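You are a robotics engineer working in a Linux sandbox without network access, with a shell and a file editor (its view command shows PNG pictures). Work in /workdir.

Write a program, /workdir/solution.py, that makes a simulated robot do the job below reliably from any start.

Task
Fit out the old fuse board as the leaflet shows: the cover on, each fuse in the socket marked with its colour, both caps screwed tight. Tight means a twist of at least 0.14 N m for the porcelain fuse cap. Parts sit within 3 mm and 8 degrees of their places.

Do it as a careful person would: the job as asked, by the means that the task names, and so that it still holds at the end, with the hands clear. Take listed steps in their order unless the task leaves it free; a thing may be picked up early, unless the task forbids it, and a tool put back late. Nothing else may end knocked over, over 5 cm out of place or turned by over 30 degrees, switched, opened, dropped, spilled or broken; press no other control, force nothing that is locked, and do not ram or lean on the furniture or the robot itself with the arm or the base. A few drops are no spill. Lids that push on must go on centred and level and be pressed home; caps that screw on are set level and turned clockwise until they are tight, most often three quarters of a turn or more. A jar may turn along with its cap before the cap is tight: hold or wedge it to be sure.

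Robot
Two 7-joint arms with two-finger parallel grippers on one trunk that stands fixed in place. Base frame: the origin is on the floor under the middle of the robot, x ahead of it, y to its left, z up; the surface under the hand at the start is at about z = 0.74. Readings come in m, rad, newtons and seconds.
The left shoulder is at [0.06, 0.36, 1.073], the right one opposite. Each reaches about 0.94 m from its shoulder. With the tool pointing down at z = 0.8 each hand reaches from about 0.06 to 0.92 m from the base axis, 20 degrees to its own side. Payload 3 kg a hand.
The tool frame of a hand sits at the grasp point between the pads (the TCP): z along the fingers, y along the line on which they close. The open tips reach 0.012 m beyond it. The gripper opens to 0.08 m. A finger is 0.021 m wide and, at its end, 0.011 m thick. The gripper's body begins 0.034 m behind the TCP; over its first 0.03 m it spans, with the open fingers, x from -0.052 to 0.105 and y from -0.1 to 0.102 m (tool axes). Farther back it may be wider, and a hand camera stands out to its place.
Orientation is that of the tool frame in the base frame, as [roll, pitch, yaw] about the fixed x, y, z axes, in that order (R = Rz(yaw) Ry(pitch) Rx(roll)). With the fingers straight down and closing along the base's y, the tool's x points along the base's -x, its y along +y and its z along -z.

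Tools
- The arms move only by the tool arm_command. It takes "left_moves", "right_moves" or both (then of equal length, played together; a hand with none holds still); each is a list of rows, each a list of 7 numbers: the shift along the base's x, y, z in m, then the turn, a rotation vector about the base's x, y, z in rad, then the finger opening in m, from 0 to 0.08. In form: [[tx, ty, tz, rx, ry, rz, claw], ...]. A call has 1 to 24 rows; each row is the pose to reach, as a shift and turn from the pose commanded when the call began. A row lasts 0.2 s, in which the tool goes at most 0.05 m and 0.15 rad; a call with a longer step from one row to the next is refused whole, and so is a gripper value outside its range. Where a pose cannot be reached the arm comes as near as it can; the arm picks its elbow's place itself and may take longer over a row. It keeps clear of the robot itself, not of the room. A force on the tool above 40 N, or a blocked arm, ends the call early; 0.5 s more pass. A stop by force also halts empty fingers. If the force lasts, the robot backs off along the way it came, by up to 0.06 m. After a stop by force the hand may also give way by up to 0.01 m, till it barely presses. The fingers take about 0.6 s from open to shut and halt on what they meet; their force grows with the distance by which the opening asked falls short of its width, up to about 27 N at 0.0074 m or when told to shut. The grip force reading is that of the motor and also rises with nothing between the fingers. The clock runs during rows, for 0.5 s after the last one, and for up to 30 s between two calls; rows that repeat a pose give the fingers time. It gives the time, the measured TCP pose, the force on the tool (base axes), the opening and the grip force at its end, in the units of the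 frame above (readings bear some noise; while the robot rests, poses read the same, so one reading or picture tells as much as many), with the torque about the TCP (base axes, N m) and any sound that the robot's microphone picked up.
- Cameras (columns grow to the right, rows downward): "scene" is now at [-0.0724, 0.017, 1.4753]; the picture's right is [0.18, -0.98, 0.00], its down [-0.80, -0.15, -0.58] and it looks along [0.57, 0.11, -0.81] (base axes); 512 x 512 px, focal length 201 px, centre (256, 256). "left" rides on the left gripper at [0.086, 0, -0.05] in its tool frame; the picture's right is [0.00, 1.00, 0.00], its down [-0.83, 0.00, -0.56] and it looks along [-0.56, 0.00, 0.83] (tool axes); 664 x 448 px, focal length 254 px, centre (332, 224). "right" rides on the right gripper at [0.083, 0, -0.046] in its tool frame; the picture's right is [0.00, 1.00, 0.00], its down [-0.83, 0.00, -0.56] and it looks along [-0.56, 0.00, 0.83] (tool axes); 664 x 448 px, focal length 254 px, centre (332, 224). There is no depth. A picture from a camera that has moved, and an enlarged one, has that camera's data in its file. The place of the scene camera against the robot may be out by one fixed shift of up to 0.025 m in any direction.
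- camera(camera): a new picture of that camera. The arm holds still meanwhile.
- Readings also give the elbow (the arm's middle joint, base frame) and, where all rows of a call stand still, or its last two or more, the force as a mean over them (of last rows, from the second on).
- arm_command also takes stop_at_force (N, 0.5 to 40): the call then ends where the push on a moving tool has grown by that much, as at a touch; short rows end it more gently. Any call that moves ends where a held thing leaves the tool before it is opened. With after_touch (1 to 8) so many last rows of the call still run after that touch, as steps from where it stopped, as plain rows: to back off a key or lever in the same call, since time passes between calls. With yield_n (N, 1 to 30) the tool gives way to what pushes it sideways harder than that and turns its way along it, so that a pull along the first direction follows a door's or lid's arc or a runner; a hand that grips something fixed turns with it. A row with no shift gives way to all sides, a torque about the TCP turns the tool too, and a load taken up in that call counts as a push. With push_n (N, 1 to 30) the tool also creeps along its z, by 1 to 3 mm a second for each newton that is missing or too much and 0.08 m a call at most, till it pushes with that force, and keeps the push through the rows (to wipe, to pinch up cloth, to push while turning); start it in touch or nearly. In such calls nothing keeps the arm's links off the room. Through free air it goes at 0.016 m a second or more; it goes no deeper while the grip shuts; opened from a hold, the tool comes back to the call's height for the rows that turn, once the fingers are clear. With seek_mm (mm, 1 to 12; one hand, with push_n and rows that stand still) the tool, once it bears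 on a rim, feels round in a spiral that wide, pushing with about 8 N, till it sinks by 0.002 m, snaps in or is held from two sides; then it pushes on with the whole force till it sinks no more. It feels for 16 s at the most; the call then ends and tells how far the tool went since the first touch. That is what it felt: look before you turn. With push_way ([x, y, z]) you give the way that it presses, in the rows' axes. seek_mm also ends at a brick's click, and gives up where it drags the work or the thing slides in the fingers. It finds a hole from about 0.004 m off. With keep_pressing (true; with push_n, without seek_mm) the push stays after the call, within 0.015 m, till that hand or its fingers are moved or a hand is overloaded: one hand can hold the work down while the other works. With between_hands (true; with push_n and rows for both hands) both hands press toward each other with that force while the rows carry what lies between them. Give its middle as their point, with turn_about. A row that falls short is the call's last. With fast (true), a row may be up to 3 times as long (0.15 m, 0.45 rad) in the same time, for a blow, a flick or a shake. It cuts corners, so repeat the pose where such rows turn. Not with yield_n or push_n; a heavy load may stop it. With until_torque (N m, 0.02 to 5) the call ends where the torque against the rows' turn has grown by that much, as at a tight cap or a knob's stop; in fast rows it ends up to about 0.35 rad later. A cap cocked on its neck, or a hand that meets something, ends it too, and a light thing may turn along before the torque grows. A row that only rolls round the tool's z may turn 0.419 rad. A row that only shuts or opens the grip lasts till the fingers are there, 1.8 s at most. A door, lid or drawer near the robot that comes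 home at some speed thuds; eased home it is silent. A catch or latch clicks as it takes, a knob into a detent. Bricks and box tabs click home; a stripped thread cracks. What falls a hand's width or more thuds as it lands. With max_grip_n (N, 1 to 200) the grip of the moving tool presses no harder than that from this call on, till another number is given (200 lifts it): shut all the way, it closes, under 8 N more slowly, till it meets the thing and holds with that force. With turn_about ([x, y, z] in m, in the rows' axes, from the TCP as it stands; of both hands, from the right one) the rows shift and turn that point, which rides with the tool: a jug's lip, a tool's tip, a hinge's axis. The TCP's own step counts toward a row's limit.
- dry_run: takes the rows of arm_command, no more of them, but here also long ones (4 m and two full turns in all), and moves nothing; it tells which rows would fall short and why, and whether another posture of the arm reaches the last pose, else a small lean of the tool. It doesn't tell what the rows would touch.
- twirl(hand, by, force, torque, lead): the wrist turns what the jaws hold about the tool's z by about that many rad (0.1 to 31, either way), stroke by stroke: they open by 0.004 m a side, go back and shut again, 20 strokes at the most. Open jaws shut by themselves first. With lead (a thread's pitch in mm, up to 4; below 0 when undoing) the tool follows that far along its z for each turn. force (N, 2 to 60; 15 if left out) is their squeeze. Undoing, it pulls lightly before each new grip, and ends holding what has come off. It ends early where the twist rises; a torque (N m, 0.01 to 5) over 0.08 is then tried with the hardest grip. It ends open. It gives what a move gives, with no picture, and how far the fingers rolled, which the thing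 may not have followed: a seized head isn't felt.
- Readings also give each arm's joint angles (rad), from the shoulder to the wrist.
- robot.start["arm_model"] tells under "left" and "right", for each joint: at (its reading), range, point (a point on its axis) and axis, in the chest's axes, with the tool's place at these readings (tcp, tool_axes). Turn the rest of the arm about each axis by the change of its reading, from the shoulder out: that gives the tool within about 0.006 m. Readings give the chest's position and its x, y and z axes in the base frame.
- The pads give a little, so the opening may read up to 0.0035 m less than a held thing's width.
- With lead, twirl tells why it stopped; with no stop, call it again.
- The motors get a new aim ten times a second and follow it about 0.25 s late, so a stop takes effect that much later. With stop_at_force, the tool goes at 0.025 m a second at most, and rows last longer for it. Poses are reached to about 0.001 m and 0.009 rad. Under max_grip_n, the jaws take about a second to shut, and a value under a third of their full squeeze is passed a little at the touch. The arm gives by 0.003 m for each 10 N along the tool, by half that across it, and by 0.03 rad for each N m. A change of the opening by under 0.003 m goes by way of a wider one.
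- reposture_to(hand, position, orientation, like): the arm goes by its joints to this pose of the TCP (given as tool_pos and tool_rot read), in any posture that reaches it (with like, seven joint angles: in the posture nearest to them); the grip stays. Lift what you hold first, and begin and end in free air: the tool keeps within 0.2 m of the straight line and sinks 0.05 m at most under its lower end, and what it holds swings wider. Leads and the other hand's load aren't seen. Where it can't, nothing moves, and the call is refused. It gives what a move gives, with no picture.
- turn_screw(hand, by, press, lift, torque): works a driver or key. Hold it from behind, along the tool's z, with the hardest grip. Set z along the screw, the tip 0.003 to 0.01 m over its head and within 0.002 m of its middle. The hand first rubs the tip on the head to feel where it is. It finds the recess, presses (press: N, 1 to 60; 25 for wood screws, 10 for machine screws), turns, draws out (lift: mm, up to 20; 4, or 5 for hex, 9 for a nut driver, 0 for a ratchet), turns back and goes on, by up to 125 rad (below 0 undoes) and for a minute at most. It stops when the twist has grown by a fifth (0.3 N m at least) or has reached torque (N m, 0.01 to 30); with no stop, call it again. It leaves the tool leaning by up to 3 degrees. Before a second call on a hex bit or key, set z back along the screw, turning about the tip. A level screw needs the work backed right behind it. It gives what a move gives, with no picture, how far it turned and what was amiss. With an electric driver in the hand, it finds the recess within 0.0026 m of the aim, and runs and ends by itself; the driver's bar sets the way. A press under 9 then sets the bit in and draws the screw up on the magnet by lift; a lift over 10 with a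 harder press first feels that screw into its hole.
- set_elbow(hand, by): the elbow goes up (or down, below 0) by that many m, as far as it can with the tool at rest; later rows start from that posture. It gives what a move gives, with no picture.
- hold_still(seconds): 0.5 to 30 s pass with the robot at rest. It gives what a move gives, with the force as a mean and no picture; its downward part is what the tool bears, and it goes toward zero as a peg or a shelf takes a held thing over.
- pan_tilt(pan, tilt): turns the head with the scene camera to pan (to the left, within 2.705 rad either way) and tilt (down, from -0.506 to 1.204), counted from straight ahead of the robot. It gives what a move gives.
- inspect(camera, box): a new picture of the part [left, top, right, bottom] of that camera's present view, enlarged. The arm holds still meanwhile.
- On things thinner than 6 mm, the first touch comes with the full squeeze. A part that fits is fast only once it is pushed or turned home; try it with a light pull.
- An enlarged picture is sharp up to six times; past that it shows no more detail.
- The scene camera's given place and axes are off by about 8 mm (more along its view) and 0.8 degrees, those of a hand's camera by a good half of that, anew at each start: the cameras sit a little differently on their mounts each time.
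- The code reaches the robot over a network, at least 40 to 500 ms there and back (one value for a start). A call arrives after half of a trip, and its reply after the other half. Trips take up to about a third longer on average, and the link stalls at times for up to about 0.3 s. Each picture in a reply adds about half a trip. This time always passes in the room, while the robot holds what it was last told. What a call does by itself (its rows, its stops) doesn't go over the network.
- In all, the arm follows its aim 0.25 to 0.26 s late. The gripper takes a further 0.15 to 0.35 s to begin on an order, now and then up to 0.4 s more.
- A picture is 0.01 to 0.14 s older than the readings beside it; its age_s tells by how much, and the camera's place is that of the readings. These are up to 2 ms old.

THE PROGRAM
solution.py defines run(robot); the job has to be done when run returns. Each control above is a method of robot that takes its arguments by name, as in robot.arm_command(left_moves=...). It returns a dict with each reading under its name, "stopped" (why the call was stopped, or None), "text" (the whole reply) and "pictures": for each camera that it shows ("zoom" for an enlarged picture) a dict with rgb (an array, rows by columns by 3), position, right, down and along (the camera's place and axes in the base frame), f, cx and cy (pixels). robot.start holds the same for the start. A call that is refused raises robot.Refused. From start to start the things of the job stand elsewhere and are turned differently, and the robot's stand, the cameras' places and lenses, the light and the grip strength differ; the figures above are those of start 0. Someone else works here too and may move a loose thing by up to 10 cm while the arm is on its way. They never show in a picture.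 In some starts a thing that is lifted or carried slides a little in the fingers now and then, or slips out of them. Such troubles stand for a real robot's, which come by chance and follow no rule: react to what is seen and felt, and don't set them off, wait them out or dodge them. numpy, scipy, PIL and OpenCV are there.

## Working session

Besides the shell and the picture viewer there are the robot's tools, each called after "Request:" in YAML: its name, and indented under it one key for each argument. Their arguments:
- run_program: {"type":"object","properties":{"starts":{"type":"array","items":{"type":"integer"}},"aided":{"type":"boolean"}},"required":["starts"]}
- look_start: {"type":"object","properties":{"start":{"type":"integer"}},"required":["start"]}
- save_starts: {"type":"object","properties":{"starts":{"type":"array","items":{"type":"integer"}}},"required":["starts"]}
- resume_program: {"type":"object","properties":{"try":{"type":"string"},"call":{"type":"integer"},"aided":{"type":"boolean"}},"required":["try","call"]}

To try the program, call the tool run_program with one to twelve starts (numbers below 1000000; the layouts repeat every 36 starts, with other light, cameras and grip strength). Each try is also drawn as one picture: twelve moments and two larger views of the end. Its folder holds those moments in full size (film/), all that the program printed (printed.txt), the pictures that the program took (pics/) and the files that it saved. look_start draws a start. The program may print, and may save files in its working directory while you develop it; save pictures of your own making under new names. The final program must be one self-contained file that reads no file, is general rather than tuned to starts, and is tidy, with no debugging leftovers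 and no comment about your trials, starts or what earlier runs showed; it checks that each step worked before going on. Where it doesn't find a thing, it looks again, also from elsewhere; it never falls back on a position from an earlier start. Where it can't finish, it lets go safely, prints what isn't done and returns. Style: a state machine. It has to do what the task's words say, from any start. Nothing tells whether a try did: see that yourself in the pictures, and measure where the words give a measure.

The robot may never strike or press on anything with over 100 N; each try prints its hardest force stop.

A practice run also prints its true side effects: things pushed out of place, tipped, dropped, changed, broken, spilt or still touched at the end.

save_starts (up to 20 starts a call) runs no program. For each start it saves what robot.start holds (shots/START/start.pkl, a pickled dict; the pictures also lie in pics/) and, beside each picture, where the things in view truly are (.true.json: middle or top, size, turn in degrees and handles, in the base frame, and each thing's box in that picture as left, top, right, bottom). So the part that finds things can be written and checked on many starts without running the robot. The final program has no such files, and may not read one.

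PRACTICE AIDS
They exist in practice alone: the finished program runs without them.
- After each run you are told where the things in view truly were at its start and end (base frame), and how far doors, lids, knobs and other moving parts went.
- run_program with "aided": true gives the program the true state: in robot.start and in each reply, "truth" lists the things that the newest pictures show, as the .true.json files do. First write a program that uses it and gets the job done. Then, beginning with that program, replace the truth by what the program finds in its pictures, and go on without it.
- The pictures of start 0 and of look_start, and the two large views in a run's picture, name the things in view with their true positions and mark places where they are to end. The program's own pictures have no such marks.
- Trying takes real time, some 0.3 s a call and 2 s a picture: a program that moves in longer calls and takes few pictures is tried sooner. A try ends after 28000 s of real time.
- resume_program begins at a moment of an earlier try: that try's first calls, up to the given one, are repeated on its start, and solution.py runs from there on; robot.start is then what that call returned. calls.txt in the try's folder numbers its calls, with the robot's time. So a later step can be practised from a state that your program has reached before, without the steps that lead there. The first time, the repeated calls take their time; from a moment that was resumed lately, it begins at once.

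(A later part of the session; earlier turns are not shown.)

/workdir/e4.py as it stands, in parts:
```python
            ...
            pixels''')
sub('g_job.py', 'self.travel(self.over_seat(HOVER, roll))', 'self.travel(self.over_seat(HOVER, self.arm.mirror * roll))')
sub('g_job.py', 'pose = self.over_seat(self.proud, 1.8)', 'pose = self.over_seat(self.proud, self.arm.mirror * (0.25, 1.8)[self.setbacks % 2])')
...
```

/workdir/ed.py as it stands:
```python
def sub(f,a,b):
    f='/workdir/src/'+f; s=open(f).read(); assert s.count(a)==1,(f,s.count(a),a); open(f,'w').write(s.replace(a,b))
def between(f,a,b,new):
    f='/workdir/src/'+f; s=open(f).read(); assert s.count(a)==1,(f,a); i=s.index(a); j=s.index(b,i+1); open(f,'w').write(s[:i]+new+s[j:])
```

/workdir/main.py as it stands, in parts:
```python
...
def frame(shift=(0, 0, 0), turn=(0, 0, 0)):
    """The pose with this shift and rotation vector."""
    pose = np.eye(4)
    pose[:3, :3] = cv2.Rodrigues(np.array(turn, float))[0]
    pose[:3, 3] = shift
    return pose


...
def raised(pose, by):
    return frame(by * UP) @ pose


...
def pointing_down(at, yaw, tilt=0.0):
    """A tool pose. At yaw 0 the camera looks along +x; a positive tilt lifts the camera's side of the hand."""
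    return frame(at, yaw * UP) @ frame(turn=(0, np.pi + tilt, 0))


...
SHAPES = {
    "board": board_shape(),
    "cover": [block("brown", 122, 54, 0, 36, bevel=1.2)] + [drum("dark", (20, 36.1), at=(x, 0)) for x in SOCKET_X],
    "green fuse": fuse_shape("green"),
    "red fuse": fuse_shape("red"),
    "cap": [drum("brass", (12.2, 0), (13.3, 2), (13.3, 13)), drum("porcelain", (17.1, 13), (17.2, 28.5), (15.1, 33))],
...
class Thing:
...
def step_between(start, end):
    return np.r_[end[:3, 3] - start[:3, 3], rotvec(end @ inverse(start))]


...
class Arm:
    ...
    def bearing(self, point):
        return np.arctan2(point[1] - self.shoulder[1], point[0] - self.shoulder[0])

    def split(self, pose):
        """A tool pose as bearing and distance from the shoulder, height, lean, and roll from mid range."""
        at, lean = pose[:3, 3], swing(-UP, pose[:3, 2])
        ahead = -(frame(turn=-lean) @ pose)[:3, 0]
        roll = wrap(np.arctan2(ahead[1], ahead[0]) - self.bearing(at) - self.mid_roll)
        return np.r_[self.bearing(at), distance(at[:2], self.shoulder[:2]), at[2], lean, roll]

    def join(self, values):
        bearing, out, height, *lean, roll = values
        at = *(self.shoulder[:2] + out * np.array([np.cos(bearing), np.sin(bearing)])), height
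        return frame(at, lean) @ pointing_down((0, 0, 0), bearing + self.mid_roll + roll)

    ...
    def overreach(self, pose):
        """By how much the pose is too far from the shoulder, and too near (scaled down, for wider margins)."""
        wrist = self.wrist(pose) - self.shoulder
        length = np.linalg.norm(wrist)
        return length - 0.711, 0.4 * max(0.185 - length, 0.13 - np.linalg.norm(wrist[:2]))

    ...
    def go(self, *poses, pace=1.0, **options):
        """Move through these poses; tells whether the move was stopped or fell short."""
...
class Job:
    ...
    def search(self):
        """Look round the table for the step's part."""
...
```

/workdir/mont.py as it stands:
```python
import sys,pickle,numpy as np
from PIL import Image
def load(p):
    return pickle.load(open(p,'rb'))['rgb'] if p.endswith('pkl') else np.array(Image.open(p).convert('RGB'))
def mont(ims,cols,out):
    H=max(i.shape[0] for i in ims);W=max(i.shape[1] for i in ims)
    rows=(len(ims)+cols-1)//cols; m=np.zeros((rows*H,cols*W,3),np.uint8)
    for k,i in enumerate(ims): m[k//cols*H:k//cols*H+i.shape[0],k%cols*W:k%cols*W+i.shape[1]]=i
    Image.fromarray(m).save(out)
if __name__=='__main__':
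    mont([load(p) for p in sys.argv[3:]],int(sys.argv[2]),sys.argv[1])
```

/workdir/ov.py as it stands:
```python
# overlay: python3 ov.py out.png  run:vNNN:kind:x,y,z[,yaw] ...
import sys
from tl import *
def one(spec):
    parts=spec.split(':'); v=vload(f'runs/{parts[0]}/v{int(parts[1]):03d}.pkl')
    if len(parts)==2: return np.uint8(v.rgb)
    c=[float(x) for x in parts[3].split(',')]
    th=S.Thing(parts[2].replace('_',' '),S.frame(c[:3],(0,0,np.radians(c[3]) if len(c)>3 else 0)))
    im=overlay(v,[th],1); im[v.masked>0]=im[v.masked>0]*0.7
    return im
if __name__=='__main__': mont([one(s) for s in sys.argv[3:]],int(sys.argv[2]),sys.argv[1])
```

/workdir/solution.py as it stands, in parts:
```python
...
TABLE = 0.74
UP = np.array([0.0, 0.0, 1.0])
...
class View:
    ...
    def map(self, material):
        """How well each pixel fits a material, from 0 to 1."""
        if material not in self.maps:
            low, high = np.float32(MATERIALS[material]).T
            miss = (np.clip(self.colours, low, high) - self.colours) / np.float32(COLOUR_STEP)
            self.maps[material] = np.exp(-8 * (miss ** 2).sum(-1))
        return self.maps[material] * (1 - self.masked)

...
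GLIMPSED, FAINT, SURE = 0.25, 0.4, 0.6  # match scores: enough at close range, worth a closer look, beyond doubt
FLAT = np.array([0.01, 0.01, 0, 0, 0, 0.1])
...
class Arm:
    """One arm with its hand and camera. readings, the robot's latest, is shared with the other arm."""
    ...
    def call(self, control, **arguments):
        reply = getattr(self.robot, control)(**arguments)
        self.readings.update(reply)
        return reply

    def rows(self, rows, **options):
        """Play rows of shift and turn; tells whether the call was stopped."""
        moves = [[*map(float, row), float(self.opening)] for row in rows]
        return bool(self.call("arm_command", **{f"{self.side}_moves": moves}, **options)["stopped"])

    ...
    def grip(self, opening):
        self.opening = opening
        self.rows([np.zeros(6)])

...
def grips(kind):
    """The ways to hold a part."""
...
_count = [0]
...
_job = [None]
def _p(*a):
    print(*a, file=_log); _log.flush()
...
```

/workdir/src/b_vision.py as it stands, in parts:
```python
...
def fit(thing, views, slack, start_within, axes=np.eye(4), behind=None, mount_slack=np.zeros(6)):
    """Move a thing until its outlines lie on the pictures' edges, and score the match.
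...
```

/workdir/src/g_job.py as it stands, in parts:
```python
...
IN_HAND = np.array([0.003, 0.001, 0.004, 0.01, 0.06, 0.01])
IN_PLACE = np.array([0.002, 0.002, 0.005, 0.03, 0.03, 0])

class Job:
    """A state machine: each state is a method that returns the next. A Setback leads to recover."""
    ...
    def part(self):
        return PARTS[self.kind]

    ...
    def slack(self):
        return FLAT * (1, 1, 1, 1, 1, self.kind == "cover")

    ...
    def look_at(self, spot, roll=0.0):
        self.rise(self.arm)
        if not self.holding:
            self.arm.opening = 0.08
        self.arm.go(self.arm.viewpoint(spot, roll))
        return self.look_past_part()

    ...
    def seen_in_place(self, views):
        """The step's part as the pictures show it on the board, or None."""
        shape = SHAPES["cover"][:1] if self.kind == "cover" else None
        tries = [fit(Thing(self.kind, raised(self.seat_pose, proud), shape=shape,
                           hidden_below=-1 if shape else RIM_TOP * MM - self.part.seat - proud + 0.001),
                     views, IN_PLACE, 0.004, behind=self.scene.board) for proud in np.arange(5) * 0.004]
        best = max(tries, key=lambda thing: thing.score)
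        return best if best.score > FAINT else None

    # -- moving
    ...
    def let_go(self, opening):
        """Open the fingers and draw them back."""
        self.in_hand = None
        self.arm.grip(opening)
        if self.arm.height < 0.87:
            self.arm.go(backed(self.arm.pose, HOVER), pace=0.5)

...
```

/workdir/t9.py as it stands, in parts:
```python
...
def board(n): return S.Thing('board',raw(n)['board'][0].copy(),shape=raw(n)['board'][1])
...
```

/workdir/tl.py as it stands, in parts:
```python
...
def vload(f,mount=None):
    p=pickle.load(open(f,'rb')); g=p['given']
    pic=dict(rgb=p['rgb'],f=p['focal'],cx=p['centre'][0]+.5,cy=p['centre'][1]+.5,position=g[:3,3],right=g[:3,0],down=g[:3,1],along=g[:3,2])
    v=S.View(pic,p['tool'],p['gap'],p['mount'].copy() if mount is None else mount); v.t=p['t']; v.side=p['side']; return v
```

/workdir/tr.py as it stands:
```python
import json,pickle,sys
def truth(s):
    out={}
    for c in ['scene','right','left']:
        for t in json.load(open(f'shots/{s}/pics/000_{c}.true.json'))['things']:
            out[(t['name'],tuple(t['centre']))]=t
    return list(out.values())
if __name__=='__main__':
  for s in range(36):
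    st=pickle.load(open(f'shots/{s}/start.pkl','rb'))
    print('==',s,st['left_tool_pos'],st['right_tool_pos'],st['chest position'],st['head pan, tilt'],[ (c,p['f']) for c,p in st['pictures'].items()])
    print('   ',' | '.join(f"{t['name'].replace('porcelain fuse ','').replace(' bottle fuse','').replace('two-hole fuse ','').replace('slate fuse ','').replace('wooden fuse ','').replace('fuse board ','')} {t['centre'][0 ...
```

View /tmp/a.png

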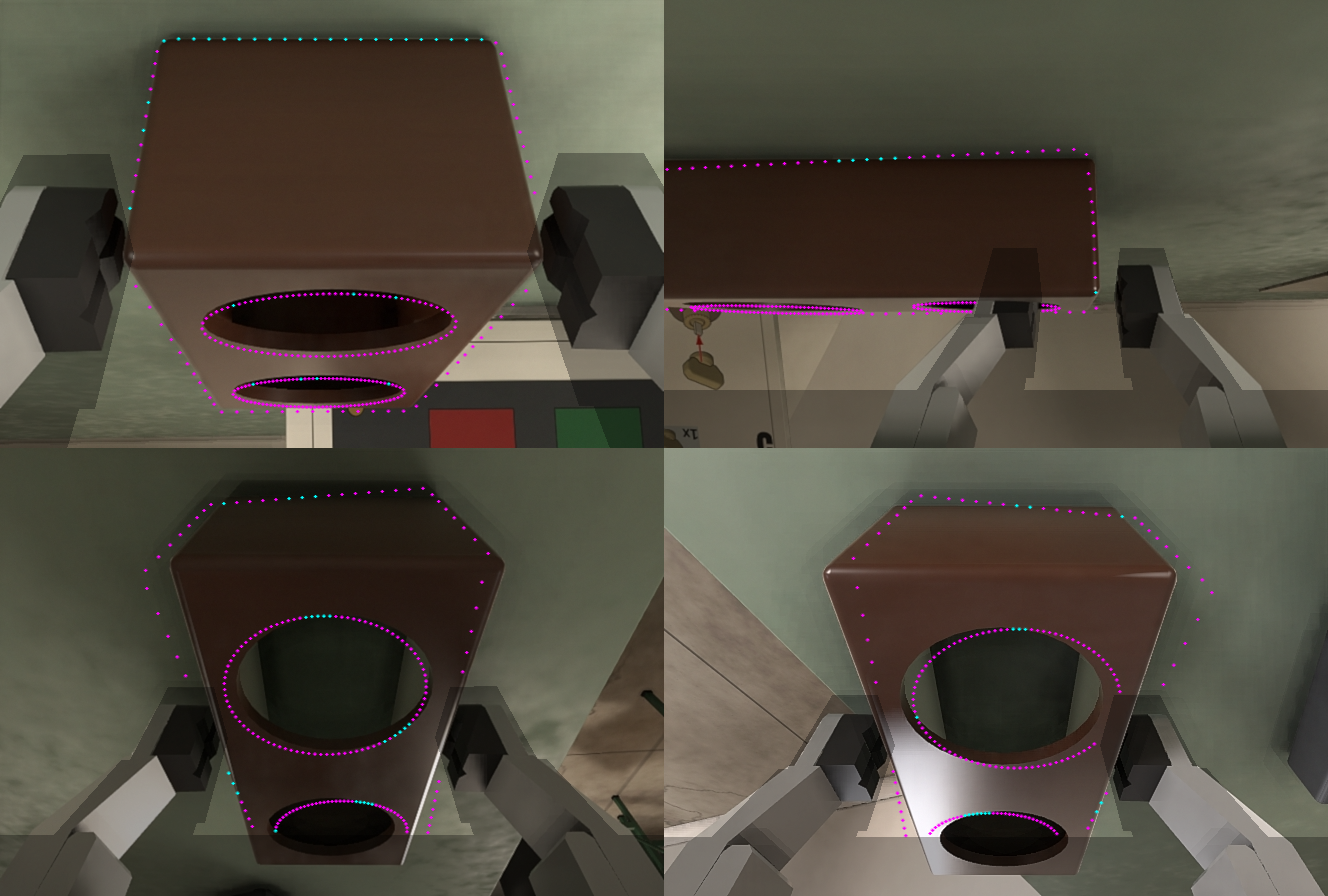

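```bash
cd /workdir && cat > t14.py <<'EOF'
from tl import *
import glob,re
for run in sorted(glob.glob('runs/022*')):
    L=open(run+'/log.txt').read().split('\n'); out=[]
    for i,l in enumerate(L):
        m=re.search(r'fit\[grasp\] cover score ([\d.]+) at \[(.*?)\]',l)
        if m:
            v=vload(f'{run}/{L[i-1].split()[0]}.pkl'); at=np.array(eval(m[2]))
            best=[]
            for yaw in (0,np.pi/2):
                y=np.arctan2(v.tool[1,1],v.tool[0,1])+yaw
                r=[]
                for shape,z in ((None,0.002),(S.SHAPES['cover'][:1],0),(S.SHAPES['cover'][:1],0.002)):
                    th=S.fit(S.Thing('cover',S.frame(at,(0,0,y)),shape=shape),[v],S.FLAT+(0,0,z,0,0,0),0.003); r.append((round(th.score,2),np.round((th.at-at)*1000,1).tolist()))
                best.append(r)
            print(run[5:],m[1],max(best,key=lambda r:r[2][0]))
EOF
python3 t14.py
```

```text
022_start0 0.36 [(0.53, [0.4, 0.8, -1.5]), (0.62, [0.3, -0.1, 0.0]), (1.0, [0.3, 0.7, -1.6])]
022_start10 0.48 [(0.78, [0.4, 0.2, -0.7]), (0.64, [0.0, 0.2, 0.0]), (0.98, [0.4, 0.1, -0.9])]
022_start10 0.39 [(0.72, [-0.2, -0.4, -0.7]), (0.62, [-0.5, -0.2, 0.0]), (0.87, [-0.1, -0.4, -1.1])]
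022_start15 0.19 [(0.82, [0.5, 0.3, -0.4]), (0.61, [0.0, -0.0, 0.0]), (0.82, [0.5, 0.3, -0.4])]
022_start15 0.18 [(0.83, [0.5, 0.6, -0.3]), (0.61, [0.0, -0.0, 0.0]), (0.83, [0.5, 0.6, -0.3])]
022_start15 0.18 [(0.78, [0.6, 0.5, -0.3]), (0.61, [0.0, 0.0, 0.0]), (0.78, [0.6, 0.5, -0.3])]
022_start15 0.16 [(0.81, [0.9, 1.2, -0.5]), (0.52, [0.0, -0.0, 0.0]), (0.81, [0.9, 1.2, -0.5])]
022_start15 0.16 [(0.86, [0.9, 0.6, -0.5]), (0.53, [0.0, 0.0, 0.0]), (0.86, [0.9, 0.6, -0.5])]
022_start15 0.15 [(0.85, [0.4, 0.9, -0.5]), (0.5, [0.0, 0.0, 0.0]), (0.85, [0.4, 0.9, -0.5])]
022_start15 0.18 [(0.8, [0.6, 0.5, -0.4]), (0.59, [-0.0, 0.0, 0.0]), (0.8, [0.6, 0.5, -0.4])]
022_start15 0.33 [(0.8, [0.4, 1.0, -0.5]), (0.4, [0.0, -0.1, 0.0]), (0.8, [0.4, 1.0, -0.5])]
022_start16 0.51 [(0.62, [-0.0, 0.2, -0.4]), (0.73, [0.0, 0.1, 0.0]), (0.9, [0.1, 0.2, -0.8])]
022_start17 0.45 [(0.88, [0.7, 0.4, -1.0]), (0.59, [0.0, -0.3, 0.0]), (0.97, [0.6, 0.4, -0.9])]
022_start17 0.40 [(0.74, [0.2, 0.8, -1.1]), (0.66, [-0.4, 0.3, 0.0]), (0.85, [0.2, 0.8, -1.4])]
022_start18 0.53 [(0.62, [0.1, 0.3, -1.7]), (0.75, [0.2, -0.6, 0.0]), (0.95, [0.2, 0.3, -1.7])]
022_start18 0.50 [(0.73, [-0.3, 0.3, -0.6]), (0.65, [-0.2, 0.2, 0.0]), (0.94, [-0.3, 0.4, -1.1])]
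022_start20 0.22 [(0.52, [1.0, 1.0, -0.8]), (0.59, [-0.0, 0.0, 0.0]), (0.81, [1.6, 1.6, -1.3])]
022_start20 0.22 [(0.52, [0.8, 0.7, -0.6]), (0.58, [0.0, -0.0, 0.0]), (0.79, [1.4, 1.3, -1.1])]
022_start20 0.28 [(0.49, [0.6, 0.6, -0.5]), (0.61, [-0.0, -0.0, 0.0]), (0.81, [1.3, 1.2, -1.0])]
022_start20 0.34 [(0.79, [-0.1, 0.9, -1.3]), (0.47, [-0.4, 0.6, 0.0]), (0.81, [-0.0, 0.9, -1.6])]
022_start34 0.50 [(0.71, [-0.1, 0.7, -0.7]), (0.75, [-0.4, 0.7, 0.0]), (0.98, [-0.1, 0.7, -0.8])]
022_start5 0.16 [(0.39, [1.2, 0.8, -1.0]), (0.46, [0.0, 0.0, 0.0]), (0.97, [1.2, 0.8, -1.0])]
022_start5 0.17 [(0.37, [0.5, 1.3, -0.8]), (0.5, [-0.0, -0.0, 0.0]), (0.95, [0.5, 1.3, -0.8])]
022_start5 0.29 [(0.4, [0.8, 0.2, -0.5]), (0.59, [0.0, 0.0, 0.0]), (0.98, [0.8, 0.2, -0.5])]
022_start7 0.49 [(0.62, [0.3, 0.4, -0.8]), (0.69, [0.0, 0.2, 0.0]), (0.98, [0.3, 0.4, -0.8])]
```

```bash
cd /workdir && cat > e5.py <<'EOF'
from ed import *
sub('g_job.py', 'IN_PLACE = np.array([0.002, 0.002, 0.005, 0.03, 0.03, 0])', 'IN_PLACE = np.array([0.002, 0.002, 0.005, 0.12, 0.12, 0])')
sub('g_job.py', '''        return best if best.score > FAINT else None
''', '''        return best if best.score > self.part.likeness else None
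''')
sub('g_job.py', 'return FLAT * (1, 1, 1, 1, 1, self.kind == "cover")', 'return np.array([0.01, 0.01, 0.002, 0, 0, 0.1 * (self.kind == "cover")])')
EOF
python3 e5.py; cat build.sh; cat > inj.py <<'EOF'


# ---- injected troubles (development only)
_rng = np.random.default_rng(int(_time.time() * 1000) % 2 ** 31)
_state = [None]
_armed = {}
def _truth(r):
    for t in r.get("truth") or []:
        if t.get("tilt", 0) > 3 or t["foot_top_z"][0] > 0.745 and "blue" not in t["name"] and "cover" not in t["name"]:
            _p("      TRUTH", t)
_call2 = Arm.call
def _call3(self, control, **a):
    r = _call2(self, control, **a)
    if control == "camera":
        _pickle.dump(r.get("truth"), open("t%03d.pkl" % _count[0], "wb"))
        if _state[0] in ("recover", "approach", "check"): _truth(r)
    return r
Arm.call = _call3
_rows = Arm.rows
def _dropping_rows(self, rows, **o):
    j = _job[0]
    key = len(j.steps)
    if key not in _armed:
        _armed[key] = _rng.choice(["grasp", "carry"], p=[LIFT_SHARE, 1 - LIFT_SHARE]) if _rng.random() < DROP.get(j.kind if j.steps else None, 0) else None
    if j.steps and j.holding and self.opening == 0 and _armed[key] == _state[0] and np.linalg.norm(rows[-1][:3]) > 0.03:
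        _armed[key] = None
        k = _rng.integers(0, len(rows))
        moves = [[*map(float, row), 0.0] for row in rows[:k]] + [[*map(float, row), float(j.plan.grip.width + 0.008)] for row in (list(rows) + [rows[-1]] * 3)[k:k + 4]]
        if _state[0] == "grasp":
            moves = [[*map(float, np.array(rows[-1]) * f), 0.0] for f in np.array([0.5, 1]) * _rng.uniform(0.3, 1)]
            moves += [moves[-1][:6] + [float(j.plan.grip.width + 0.008)]] * 3
        _p("   INJECT drop in", _state[0], k, "of", len(rows))
        self.call("arm_command", **{self.side + "_moves": moves[:24]})
        _rows(self, [np.zeros(6)])
        return True
    return _rows(self, rows, **o)
Arm.rows = _dropping_rows
def _track(name):
    f = getattr(Job, name)
    @_ft.wraps(f)
    def g(self):
        _state[0] = name
        return f(self)
    setattr(Job, name, g)
for _n in "find_board survey choose search approach grasp carry set_aside put_down insert check seat tighten next_step recover give_up finish".split():
    _track(_n)
_tool_for = Job.tool_for
_skewed = {}
def _skew_tool_for(self, goal, hold=None):
    pose = _tool_for(self, goal, hold)
    if _state[0] == "insert" and SKEW.get(self.kind) and len(self.steps) not in _skewed:
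        a = _rng.uniform(0, 6.28); d = _rng.uniform(*SKEW[self.kind]); _skewed[len(self.steps)] = 1
        _p("   INJECT skew %.1f mm" % (d * 1000))
        pose = frame((d * np.cos(a), d * np.sin(a), 0)) @ pose
    return pose
Job.tool_for = _skew_tool_for
DROP, SKEW, LIFT_SHARE = {}, {}, 0.35
EOF
./build.sh; cat inj.py >> solution.py; cat >> solution.py <<'EOF'
DROP = {"green fuse": 1, "red fuse": 1, "cap": 1}
def _collect(self):
    _state[0] = "recover"
    place = self.arm.pose[:3, 3] * (1, 1, 0) + TABLE * UP
    if self.holding: return self.carry
    self.let_go(0.04)
    _p("   COLLECT", self.steps[0], place)
    self.look_at(place); self.look_at(place, 1.0); self.look_at(self.scene.board.at, -0.5)
    self.scene.loose = [t for t in self.scene.loose if t is not self.plan.part]
    self.steps.pop(0); self.on_board = False; self.setbacks = 0
    if not self.steps: return None
    self.grips = grips(self.kind)
    return self.choose
_recover = Job.recover
def recover(self):
    return _collect(self) if _armed.get(len(self.steps), 1) is None and self.kind != "cover" and self.in_hand is not None else _recover(self)
Job.recover = recover
EOF
```

```text
#!/bin/bash
cd /workdir; cat src/[a-z]_*.py > main.py; if [ "$1" = clean ]; then cp main.py solution.py; else cat main.py dbg.py > solution.py; fi
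```

Request:
run_program:
  starts: [1,3,8,11,12,14]
  aided: true

```text
start 1: the program ran to its end; ended at 208 s after 129 calls; force stops 0; side effects: none; picture: runs/027_start1/film.png
truly, at the start (base frame, m): slate fuse board middle [0.635, -0.02, 0.771], turned -83.0 degrees; two-hole fuse cover middle [0.81, -0.173, 0.758], turned -44.0 degrees; red bottle fuse middle [0.511, 0.099, 0.765], turned -59.0 degrees; green bottle fuse middle [0.578, 0.141, 0.765], turned -47.0 degrees; porcelain fuse cap middle [0.431, 0.004, 0.756], turned -47.0 degrees; porcelain fuse cap middle [0.747, 0.074, 0.756], turned -39.0 degrees; blue bottle fuse middle [0.449, 0.088, 0.771], turned 135.0 degrees; wooden fuse stand middle [0.449, 0.088, 0.753], turned -45.0 degrees; fuse board leaflet middle [0.824, 0.25, 0.873], turned -32.0 degrees
truly, at the end (base frame, m): slate fuse board middle [0.635, -0.02, 0.771], turned -83.0 degrees; two-hole fuse cover middle [0.651, -0.018, 0.779], turned -83.0 degrees; red bottle fuse middle [0.581, 0.031, 0.772], turned 34.0 degrees; green bottle fuse middle [0.661, 0.075, 0.772], turned -91.0 degrees; porcelain fuse cap middle [0.488, -0.016, 0.756], turned -81.0 degrees; porcelain fuse cap middle [0.73, 0.024, 0.756], turned 156.0 degrees; blue bottle fuse middle [0.449, 0.088, 0.771], turned 135.0 degrees; wooden fuse stand middle [0.449, 0.088, 0.753], turned -45.0 degrees; fuse board leaflet middle [0.824, 0.25, 0.873], turned -32.0 degrees
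Setback in carry: the arm did not get to its pose
Setback in carry: the arm did not get to its pose
Setback in carry: the arm did not get to its pose
Setback in carry: the arm did not get to its pose

start 3: the program ran to its end; ended at 193 s after 121 calls; force stops 0; side effects: none; picture: runs/027_start3/film.png
truly, at the start (base frame, m): slate fuse board middle [0.567, -0.161, 0.771], turned 143.0 degrees; two-hole fuse cover middle [0.529, -0.355, 0.758], turned -40.0 degrees; red bottle fuse middle [0.511, 0.035, 0.765], turned 173.0 degrees; green bottle fuse middle [0.402, -0.145, 0.765], turned 102.0 degrees; porcelain fuse cap middle [0.625, 0.163, 0.756], turned -15.0 degrees; porcelain fuse cap middle [0.398, -0.235, 0.756], turned 150.0 degrees; blue bottle fuse middle [0.48, 0.145, 0.771], turned 90.0 degrees; wooden fuse stand middle [0.48, 0.145, 0.753], turned -90.0 degrees; fuse board leaflet middle [0.85, -0.077, 0.873], turned -85.0 degrees; porcelain switch insert middle [0.49, -0.63, 0.764], turned -65.0 degrees
truly, at the end (base frame, m): slate fuse board middle [0.567, -0.161, 0.771], turned 143.0 degrees; two-hole fuse cover middle [0.558, -0.173, 0.779], turned -37.0 degrees; red bottle fuse middle [0.543, 0.037, 0.751], turned 94.0 degrees; green bottle fuse middle [0.403, -0.146, 0.765], turned 102.0 degrees; porcelain fuse cap middle [0.583, -0.061, 0.756], turned -35.0 degrees; porcelain fuse cap middle [0.523, -0.234, 0.756], turned 127.0 degrees; blue bottle fuse middle [0.48, 0.145, 0.771], turned 90.0 degrees; wooden fuse stand middle [0.48, 0.145, 0.753], turned -90.0 degrees
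Setback in approach: the cover is not where it was seen
Setback in carry: the green fuse is not in the fingers
Setback in carry: the red fuse is not in the fingers
Setback in carry: the arm did not get to its pose
Setback in carry: the arm did not get to its pose

start 8: the program ran to its end; ended at 195 s after 114 calls; force stops 0; side effects: none; picture: runs/027_start8/film.png
truly, at the start (base frame, m): slate fuse board middle [0.455, -0.171, 0.771], turned 89.0 degrees; two-hole fuse cover middle [0.454, -0.458, 0.758], turned -81.0 degrees; red bottle fuse middle [0.445, 0.016, 0.765], turned 36.0 degrees; green bottle fuse middle [0.334, -0.07, 0.765], turned -95.0 degrees; porcelain fuse cap middle [0.522, 0.129, 0.756], turned -4.0 degrees; porcelain fuse cap middle [0.509, -0.326, 0.756], turned 155.0 degrees; fuse board leaflet middle [0.763, -0.222, 0.873], turned -88.0 degrees; blue bottle fuse middle [0.38, 0.045, 0.771], turned 90.0 degrees; wooden fuse stand middle [0.38, 0.045, 0.753], turned -90.0 degrees
truly, at the end (base frame, m): slate fuse board middle [0.455, -0.171, 0.771], turned 89.0 degrees; two-hole fuse cover middle [0.44, -0.171, 0.779], turned -91.0 degrees; red bottle fuse middle [0.438, -0.148, 0.812], turned 10.0 degrees; green bottle fuse middle [0.333, -0.069, 0.765], turned -95.0 degrees; porcelain fuse cap middle [0.489, -0.025, 0.756], turned -13.0 degrees; porcelain fuse cap middle [0.467, -0.409, 0.756], turned -169.0 degrees; blue bottle fuse middle [0.38, 0.045, 0.771], turned 90.0 degrees; wooden fuse stand middle [0.38, 0.045, 0.753], turned -90.0 degrees
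Setback in carry: the green fuse is not in the fingers
Setback in carry: the arm did not get to its pose
Setback in carry: the arm did not get to its pose
Setback in carry: the arm did not get to its pose

start 11: the program ran to its end; ended at 269 s after 108 calls; force stops 0; side effects: none; picture: runs/027_start11/film.png
truly, at the start (base frame, m): slate fuse board middle [0.452, -0.161, 0.771], turned -96.0 degrees; two-hole fuse cover middle [0.405, -0.424, 0.758], turned -75.0 degrees; red bottle fuse middle [0.54, 0.001, 0.765], turned 49.0 degrees; green bottle fuse middle [0.497, 0.001, 0.765], turned -5.0 degrees; porcelain fuse cap middle [0.509, 0.128, 0.756], turned -34.0 degrees; porcelain fuse cap middle [0.573, -0.242, 0.756], turned -88.0 degrees; fuse board leaflet middle [0.726, -0.173, 0.873], turned -86.0 degrees; blue bottle fuse middle [0.38, 0.045, 0.771], turned 90.0 degrees; wooden fuse stand middle [0.38, 0.045, 0.753], turned -90.0 degrees
truly, at the end (base frame, m): slate fuse board middle [0.452, -0.161, 0.771], turned -96.0 degrees; two-hole fuse cover middle [0.467, -0.163, 0.779], turned -96.0 degrees; red bottle fuse middle [0.54, 0.001, 0.765], turned 49.0 degrees; green bottle fuse middle [0.497, 0.002, 0.765], turned -6.0 degrees; porcelain fuse cap middle [0.509, 0.128, 0.756], turned -34.0 degrees; porcelain fuse cap middle [0.573, -0.242, 0.756], turned -88.0 degrees; blue bottle fuse middle [0.38, 0.045, 0.771], turned 90.0 degrees; wooden fuse stand middle [0.38, 0.045, 0.753], turned -90.0 degrees
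Setback in carry: the green fuse is not in the fingers
Setback in approach: something is in the hand's way
Setback in choose: there is no way to take the red fuse where it stands
Setback in choose: there is no way to take the red fuse where it stands
Setback in choose: there is no way to take the red fuse where it stands
Setback in choose: there is no way to take the red fuse where it stands
Setback in choose: there is no way to take the red fuse where it stands
Setback in choose: there is no way to take the red fuse where it stands
Setback in choose: there is no way to take the red fuse where it stands
Setback in choose: there is no way to take the red fuse where it stands
Setback in choose: there is no way to take the red fuse where it stands
Setback in choose: there is no way to take the red fuse where it stands
Setback in choose: there is no way to take the red fuse where it stands
Setback in choose: there is no way to take the red fuse where it stands
Not done: red fuse (red socket), cap (green socket), cap (red socket)

start 12: the program ran to its end; ended at 197 s after 121 calls; force stops 0; side effects: none; picture: runs/027_start12/film.png
truly, at the start (base frame, m): slate fuse board middle [0.515, -0.079, 0.771], turned -176.0 degrees; two-hole fuse cover middle [0.504, -0.332, 0.758], turned 100.0 degrees; red bottle fuse middle [0.402, 0.195, 0.765], turned 9.0 degrees; green bottle fuse middle [0.456, 0.029, 0.765], turned -143.0 degrees; porcelain fuse cap middle [0.664, -0.153, 0.756], turned -111.0 degrees; porcelain fuse cap middle [0.49, -0.222, 0.756], turned -129.0 degrees; blue bottle fuse middle [0.48, 0.145, 0.771], turned 90.0 degrees; wooden fuse stand middle [0.48, 0.145, 0.753], turned -90.0 degrees; fuse board leaflet middle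 [0.826, -0.065, 0.873], turned -95.0 degrees
truly, at the end (base frame, m): slate fuse board middle [0.515, -0.079, 0.771], turned -176.0 degrees; two-hole fuse cover middle [0.516, -0.095, 0.779], turned 4.0 degrees; red bottle fuse middle [0.419, 0.084, 0.751], turned 79.0 degrees; green bottle fuse middle [0.456, 0.028, 0.765], turned -143.0 degrees; porcelain fuse cap middle [0.558, -0.207, 0.757], turned 34.0 degrees; porcelain fuse cap middle [0.633, -0.002, 0.757], turned -128.0 degrees; blue bottle fuse middle [0.48, 0.145, 0.771], turned 90.0 degrees; wooden fuse stand middle [0.48, 0.145, 0.753], turned -90.0 degrees
Setback in approach: the cover is not where it was seen
Setback in carry: the green fuse is not in the fingers
Setback in carry: the arm did not get to its pose
Setback in carry: the arm did not get to its pose
Setback in carry: the arm did not get to its pose

start 14: the program ran to its end; ended at 269 s after 123 calls; force stops 0; side effects: none; picture: runs/027_start14/film.png
truly, at the start (base frame, m): slate fuse board middle [0.366, -0.109, 0.771], turned -82.0 degrees; two-hole fuse cover middle [0.374, -0.42, 0.758], turned -162.0 degrees; red bottle fuse middle [0.473, 0.128, 0.765], turned 111.0 degrees; green bottle fuse middle [0.449, 0.23, 0.765], turned 81.0 degrees; porcelain fuse cap middle [0.517, -0.006, 0.756], turned 94.0 degrees; porcelain fuse cap middle [0.591, -0.077, 0.756], turned -136.0 degrees; blue bottle fuse middle [0.38, 0.145, 0.771], turned 90.0 degrees; fuse board leaflet middle [0.747, -0.165, 0.873], turned -89.0 degrees; wooden fuse stand middle [0.38, 0.145, 0.753], turned -90.0 degrees
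truly, at the end (base frame, m): slate fuse board middle [0.365, -0.11, 0.771], turned -82.0 degrees; two-hole fuse cover middle [0.38, -0.108, 0.779], turned -83.0 degrees; red bottle fuse middle [0.475, 0.128, 0.765], turned 111.0 degrees; green bottle fuse middle [0.447, 0.229, 0.765], turned 80.0 degrees; porcelain fuse cap middle [0.546, -0.116, 0.757], turned 98.0 degrees; porcelain fuse cap middle [0.428, -0.113, 0.777], turned -71.0 degrees; blue bottle fuse middle [0.38, 0.145, 0.771], turned 90.0 degrees; wooden fuse stand middle [0.38, 0.145, 0.753], turned -90.0 degrees
Setback in carry: the green fuse is not in the fingers
Setback in carry: the red fuse is not in the fingers
Setback in carry: the arm did not get to its pose
Setback in approach: the cap is not where it was seen
Setback in carry: the arm did not get to its pose
```

```bash
cd /workdir && for r in runs/027*; do echo $r; grep -A3 -E "INJECT|COLLECT" $r/log.txt | grep -E "INJECT|COLLECT" | cut -c1-150 | paste - - ; python3 - <<EOF
import pickle,glob
seen={}
for f in sorted(glob.glob('$r/t*.pkl')):
    for t in pickle.load(open(f,'rb')) or []:
        if ('fuse' in t['name']) and t['name'].split()[-1] in('fuse','cap') and (t['tilt']>3 or t['foot_top_z'][0]>0.743) and 'blue' not in t['name']:
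            seen.setdefault((t['name'],tuple(t['centre']),t['yaw'],t['tilt'],tuple(t['foot_top_z'])),[]).append(int(f[-7:-4]))
for k,v in seen.items(): print('   ',k,v)
EOF
done
```

```text
runs/027_start1
   INJECT drop in carry 1 of 4	   COLLECT ('green fuse', 'green') [0.647 0.014 0.74 ]
   INJECT drop in carry 0 of 5	   COLLECT ('red fuse', 'red') [ 0.629 -0.015  0.74 ]
   INJECT drop in carry 7 of 11	   COLLECT ('cap', 'green') [0.647 0.013 0.74 ]
   INJECT drop in carry 3 of 17	   COLLECT ('cap', 'red') [ 0.524 -0.027  0.74 ]
runs/027_start11
   INJECT drop in grasp 0 of 2	   COLLECT ('green fuse', 'green') [0.496 0.002 0.74 ]
runs/027_start12
   INJECT drop in grasp 1 of 2	   COLLECT ('green fuse', 'green') [0.457 0.028 0.74 ]
   INJECT drop in carry 3 of 11	   COLLECT ('red fuse', 'red') [ 0.479 -0.003  0.74 ]
   INJECT drop in carry 2 of 4	   COLLECT ('cap', 'green') [ 0.549 -0.092  0.74 ]
   INJECT drop in carry 5 of 11	   COLLECT ('cap', 'red') [ 0.506 -0.099  0.74 ]
runs/027_start14
   INJECT drop in grasp 0 of 2	   COLLECT ('green fuse', 'green') [0.447 0.229 0.74 ]
   INJECT drop in grasp 1 of 2	   COLLECT ('red fuse', 'red') [0.476 0.128 0.74 ]
   INJECT drop in carry 9 of 13	   COLLECT ('cap', 'green') [ 0.379 -0.076  0.74 ]
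   INJECT drop in carry 7 of 11	   COLLECT ('cap', 'red') [ 0.384 -0.14   0.74 ]
runs/027_start3
   INJECT drop in grasp 0 of 2	   COLLECT ('green fuse', 'green') [ 0.401 -0.145  0.74 ]
   INJECT drop in grasp 1 of 2	   COLLECT ('red fuse', 'red') [0.509 0.034 0.74 ]
   INJECT drop in carry 3 of 5	   COLLECT ('cap', 'green') [ 0.58  -0.194  0.74 ]
   INJECT drop in carry 4 of 8	   COLLECT ('cap', 'red') [ 0.532 -0.152  0.74 ]
runs/027_start8
   INJECT drop in grasp 1 of 2	   COLLECT ('green fuse', 'green') [ 0.335 -0.07   0.74 ]
   INJECT drop in carry 2 of 4	   COLLECT ('red fuse', 'red') [ 0.44  -0.141  0.74 ]
   INJECT drop in carry 2 of 4	   COLLECT ('cap', 'green') [ 0.439 -0.198  0.74 ]
   INJECT drop in carry 2 of 7	   COLLECT ('cap', 'red') [ 0.449 -0.113  0.74 ]
```

```bash
cd /workdir && ls runs/027_start1 | head -80 | tr '\n' ' '; python3 -c "
import pickle,glob
f=sorted(glob.glob('runs/027_start1/t*.pkl'))[-1]; print(f, pickle.load(open(f,'rb')))"; for r in runs/027*; do echo $r $(grep -A9 COLLECT $r/log.txt | grep -oE "v0[0-9]+" | tr '\n' ' '); done
```

```text
calls.txt film film.png log.txt pics printed.txt solution.py v000.pkl v001.pkl v002.pkl v003.pkl v004.pkl v005.pkl v006.pkl v007.pkl v008.pkl v009.pkl v010.pkl v011.pkl v012.pkl v013.pkl v014.pkl v015.pkl v016.pkl v017.pkl v018.pkl v019.pkl v020.pkl v021.pkl v022.pkl v023.pkl v024.pkl v025.pkl v026.pkl v027.pkl v028.pkl v029.pkl v030.pkl v031.pkl v032.pkl v033.pkl v034.pkl v035.pkl v036.pkl v037.pkl v038.pkl v039.pkl v040.pkl v041.pkl runs/027_start1 v016 v017 v018 v021 v022 v023 v034 v035 v036 v039 v040 v041
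runs/027_start11 v016 v017 v018
runs/027_start12 v018 v019 v020 v023 v024 v025 v028 v029 v030 v033 v034 v035
runs/027_start14 v017 v018 v019 v022 v023 v024 v027 v028 v029 v034 v035 v036
runs/027_start3 v018 v019 v020 v023 v024 v025 v028 v029 v030 v033 v034 v035
runs/027_start8 v016 v017 v018 v021 v022 v023 v026 v027 v028 v031 v032 v033Traceback (most recent call last):
  File "<string>", line 3, in <module>
    f=sorted(glob.glob('runs/027_start1/t*.pkl'))[-1]; print(f, pickle.load(open(f,'rb')))
      ~~~~~~~~~~~~~~~~~~~~~~~~~~~~~~~~~~~~~~~~~~~^^^^
IndexError: list index out of range
```

```bash
cd /workdir && python3 ov.py /tmp/a.png 3 027_start1:39 027_start1:41 027_start3:35 027_start8:32 027_start12:35 027_start12:25 027_start14:35 027_start14:29 027_start3:23
```

```text
(no output)
```

View /tmp/a.png

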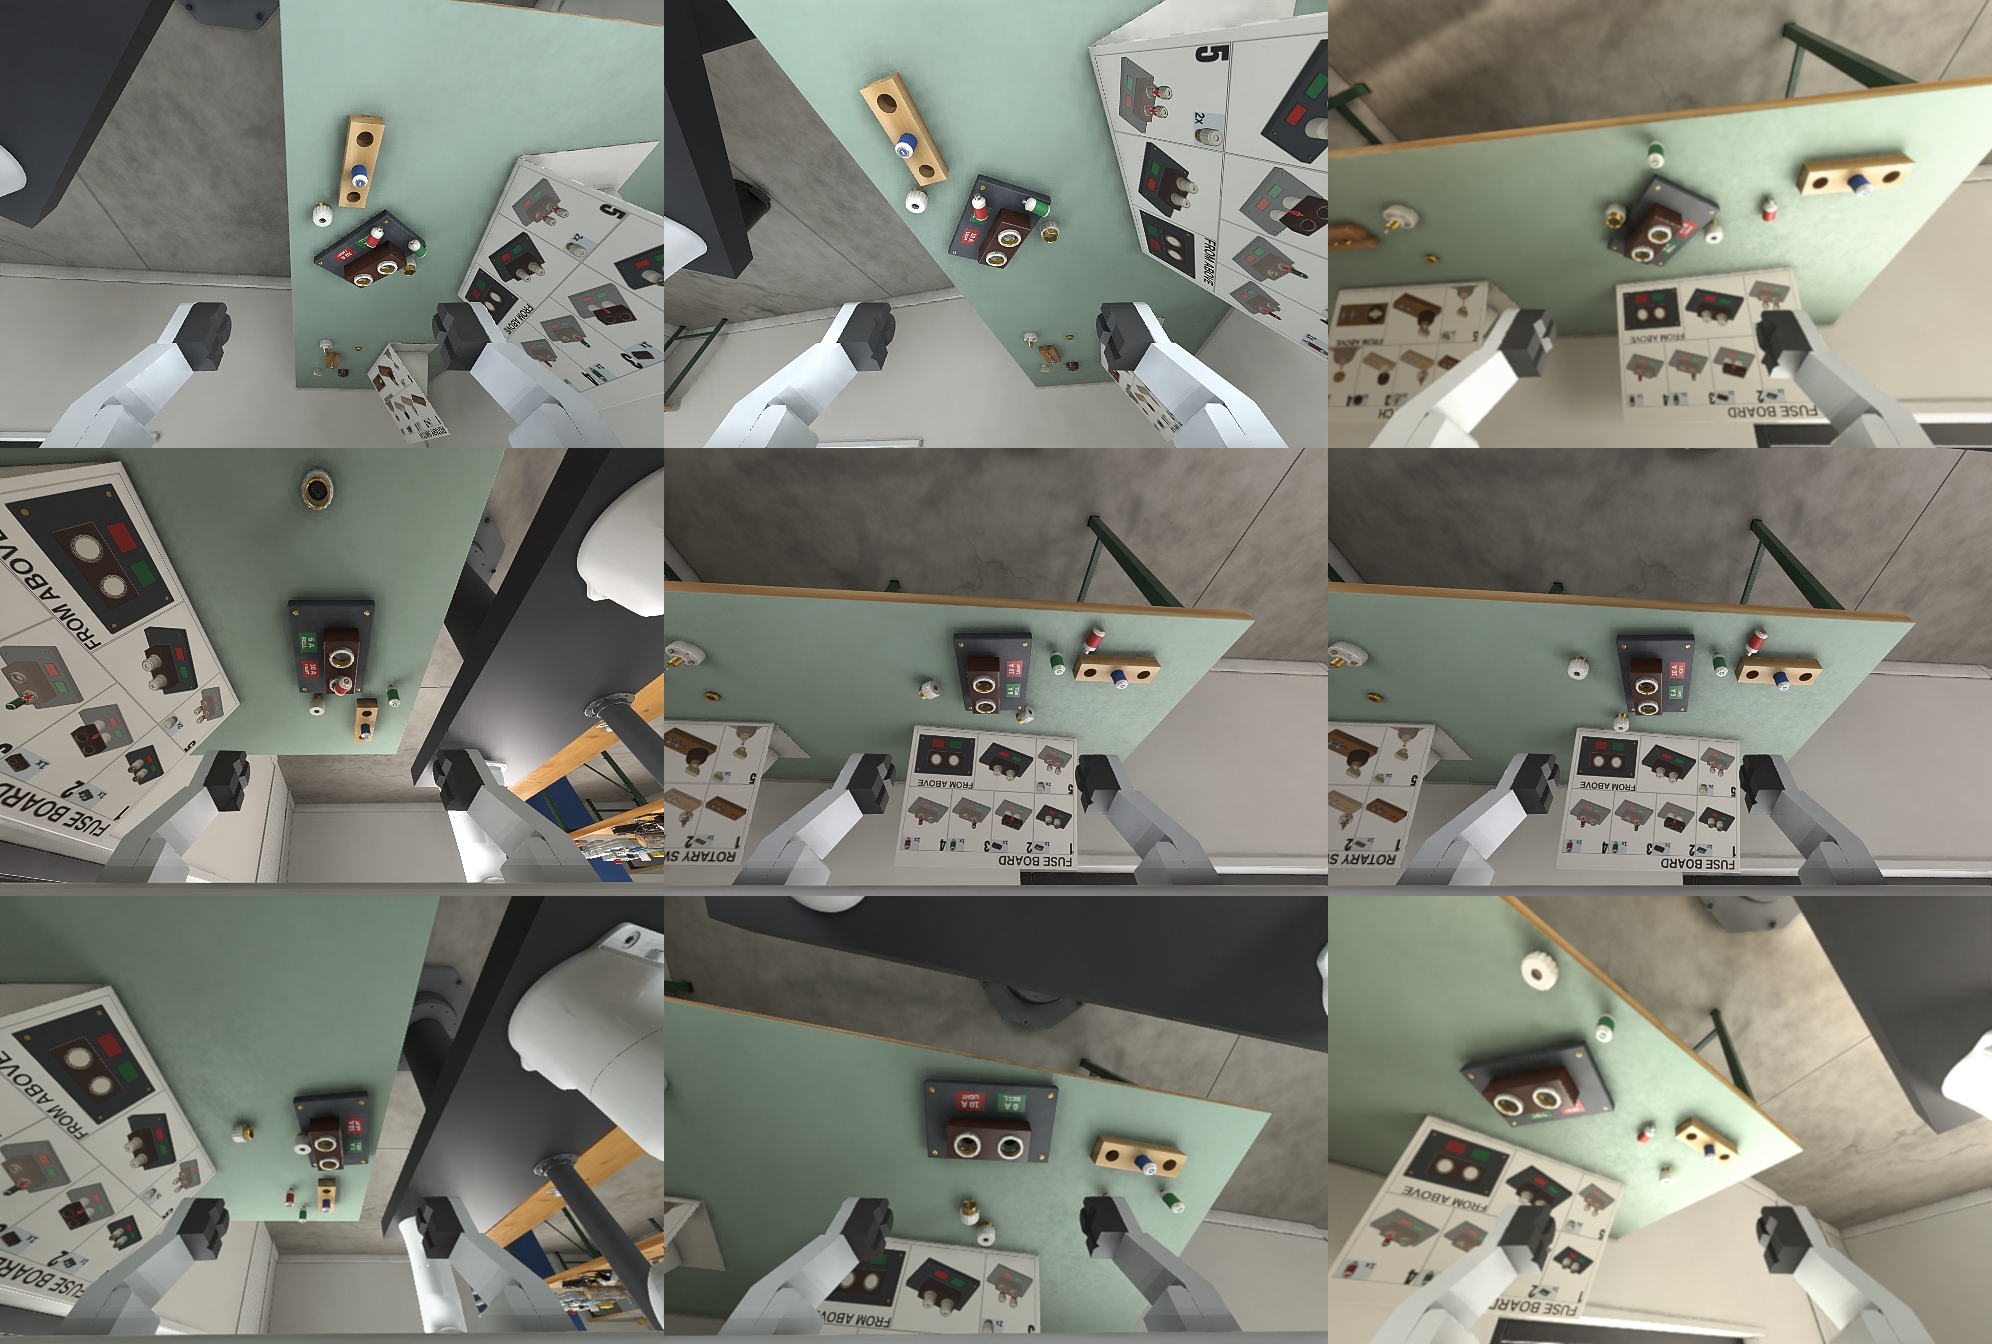

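```bash
cd /workdir && cp main.py solution.py && cat >> solution.py <<'EOF'


def run(robot):
    import re
    readings = dict(robot.start)
    arm = Arm(robot, "right", readings)
    log = open("out.txt", "w")
    first = True
    for xy in ((0.38, -0.1), (0.45, -0.6), (0.55, -0.15), (0.65, -0.03), (0.73, -0.12)):
        arm.go(pointing_down((*xy, 1.05), arm.bearing(xy) + 0.8))
        for tilt in (1.17, -0.75):
            line = []
            for roll in np.arange(-2.5, 2.6, 0.5):
                goal = pointing_down((*xy, 0.82), arm.bearing(xy) + arm.mid_roll + roll, tilt)
                a, b = arm.split(arm.pose), arm.split(raised(goal, 0.07))
                poses = [arm.join(v) for v in np.linspace(a, b, 12)[1:]] + [goal]
                rows = [[*map(float, step_between(arm.pose, p)), 0.08] for p in poses]
                try:
                    r = robot.dry_run(right_moves=rows)
                except robot.Refused as e:
                    line.append("%.1f refused %s" % (roll, str(e)[:80])); continue
                if first:
                    print({k: v for k, v in r.items() if k != "pictures"}, file=log); first = False
                line.append("   roll %.1f model %.3f %.3f: %s" % (roll, *arm.overreach(goal), r["text"][:330].replace("\n", " ")))
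            print(xy, tilt, file=log); print("\n".join(line), file=log)
    log.close()
EOF
```

```text
(no output)
```

Request:
run_program:
  starts: [3]
  aided: true

```text
start 3: the program ran to its end; ended at 27 s after 115 calls; force stops 0; side effects: none; picture: runs/028_start3/film.png
truly, at the start (base frame, m): slate fuse board middle [0.567, -0.161, 0.771], turned 143.0 degrees; two-hole fuse cover middle [0.529, -0.355, 0.758], turned -40.0 degrees; red bottle fuse middle [0.511, 0.035, 0.765], turned 173.0 degrees; green bottle fuse middle [0.402, -0.145, 0.765], turned 102.0 degrees; porcelain fuse cap middle [0.625, 0.163, 0.756], turned -15.0 degrees; porcelain fuse cap middle [0.398, -0.235, 0.756], turned 150.0 degrees; blue bottle fuse middle [0.48, 0.145, 0.771], turned 90.0 degrees; wooden fuse stand middle [0.48, 0.145, 0.753], turned -90.0 degrees; fuse board leaflet middle [0.85, -0.077, 0.873], turned -85.0 degrees; porcelain switch insert middle [0.49, -0.63, 0.764], turned -65.0 degrees
truly, at the end (base frame, m): slate fuse board middle [0.567, -0.161, 0.771], turned 143.0 degrees; two-hole fuse cover middle [0.529, -0.355, 0.758], turned -40.0 degrees; red bottle fuse middle [0.511, 0.035, 0.765], turned 173.0 degrees; green bottle fuse middle [0.402, -0.145, 0.765], turned 102.0 degrees; porcelain fuse cap middle [0.625, 0.163, 0.756], turned -15.0 degrees; porcelain fuse cap middle [0.398, -0.235, 0.756], turned 150.0 degrees; blue bottle fuse middle [0.48, 0.145, 0.771], turned 90.0 degrees; fuse board leaflet middle [0.85, -0.077, 0.873], turned -85.0 degrees; wooden fuse stand middle [0.48, 0.145, 0.753], turned -90.0 degrees
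```

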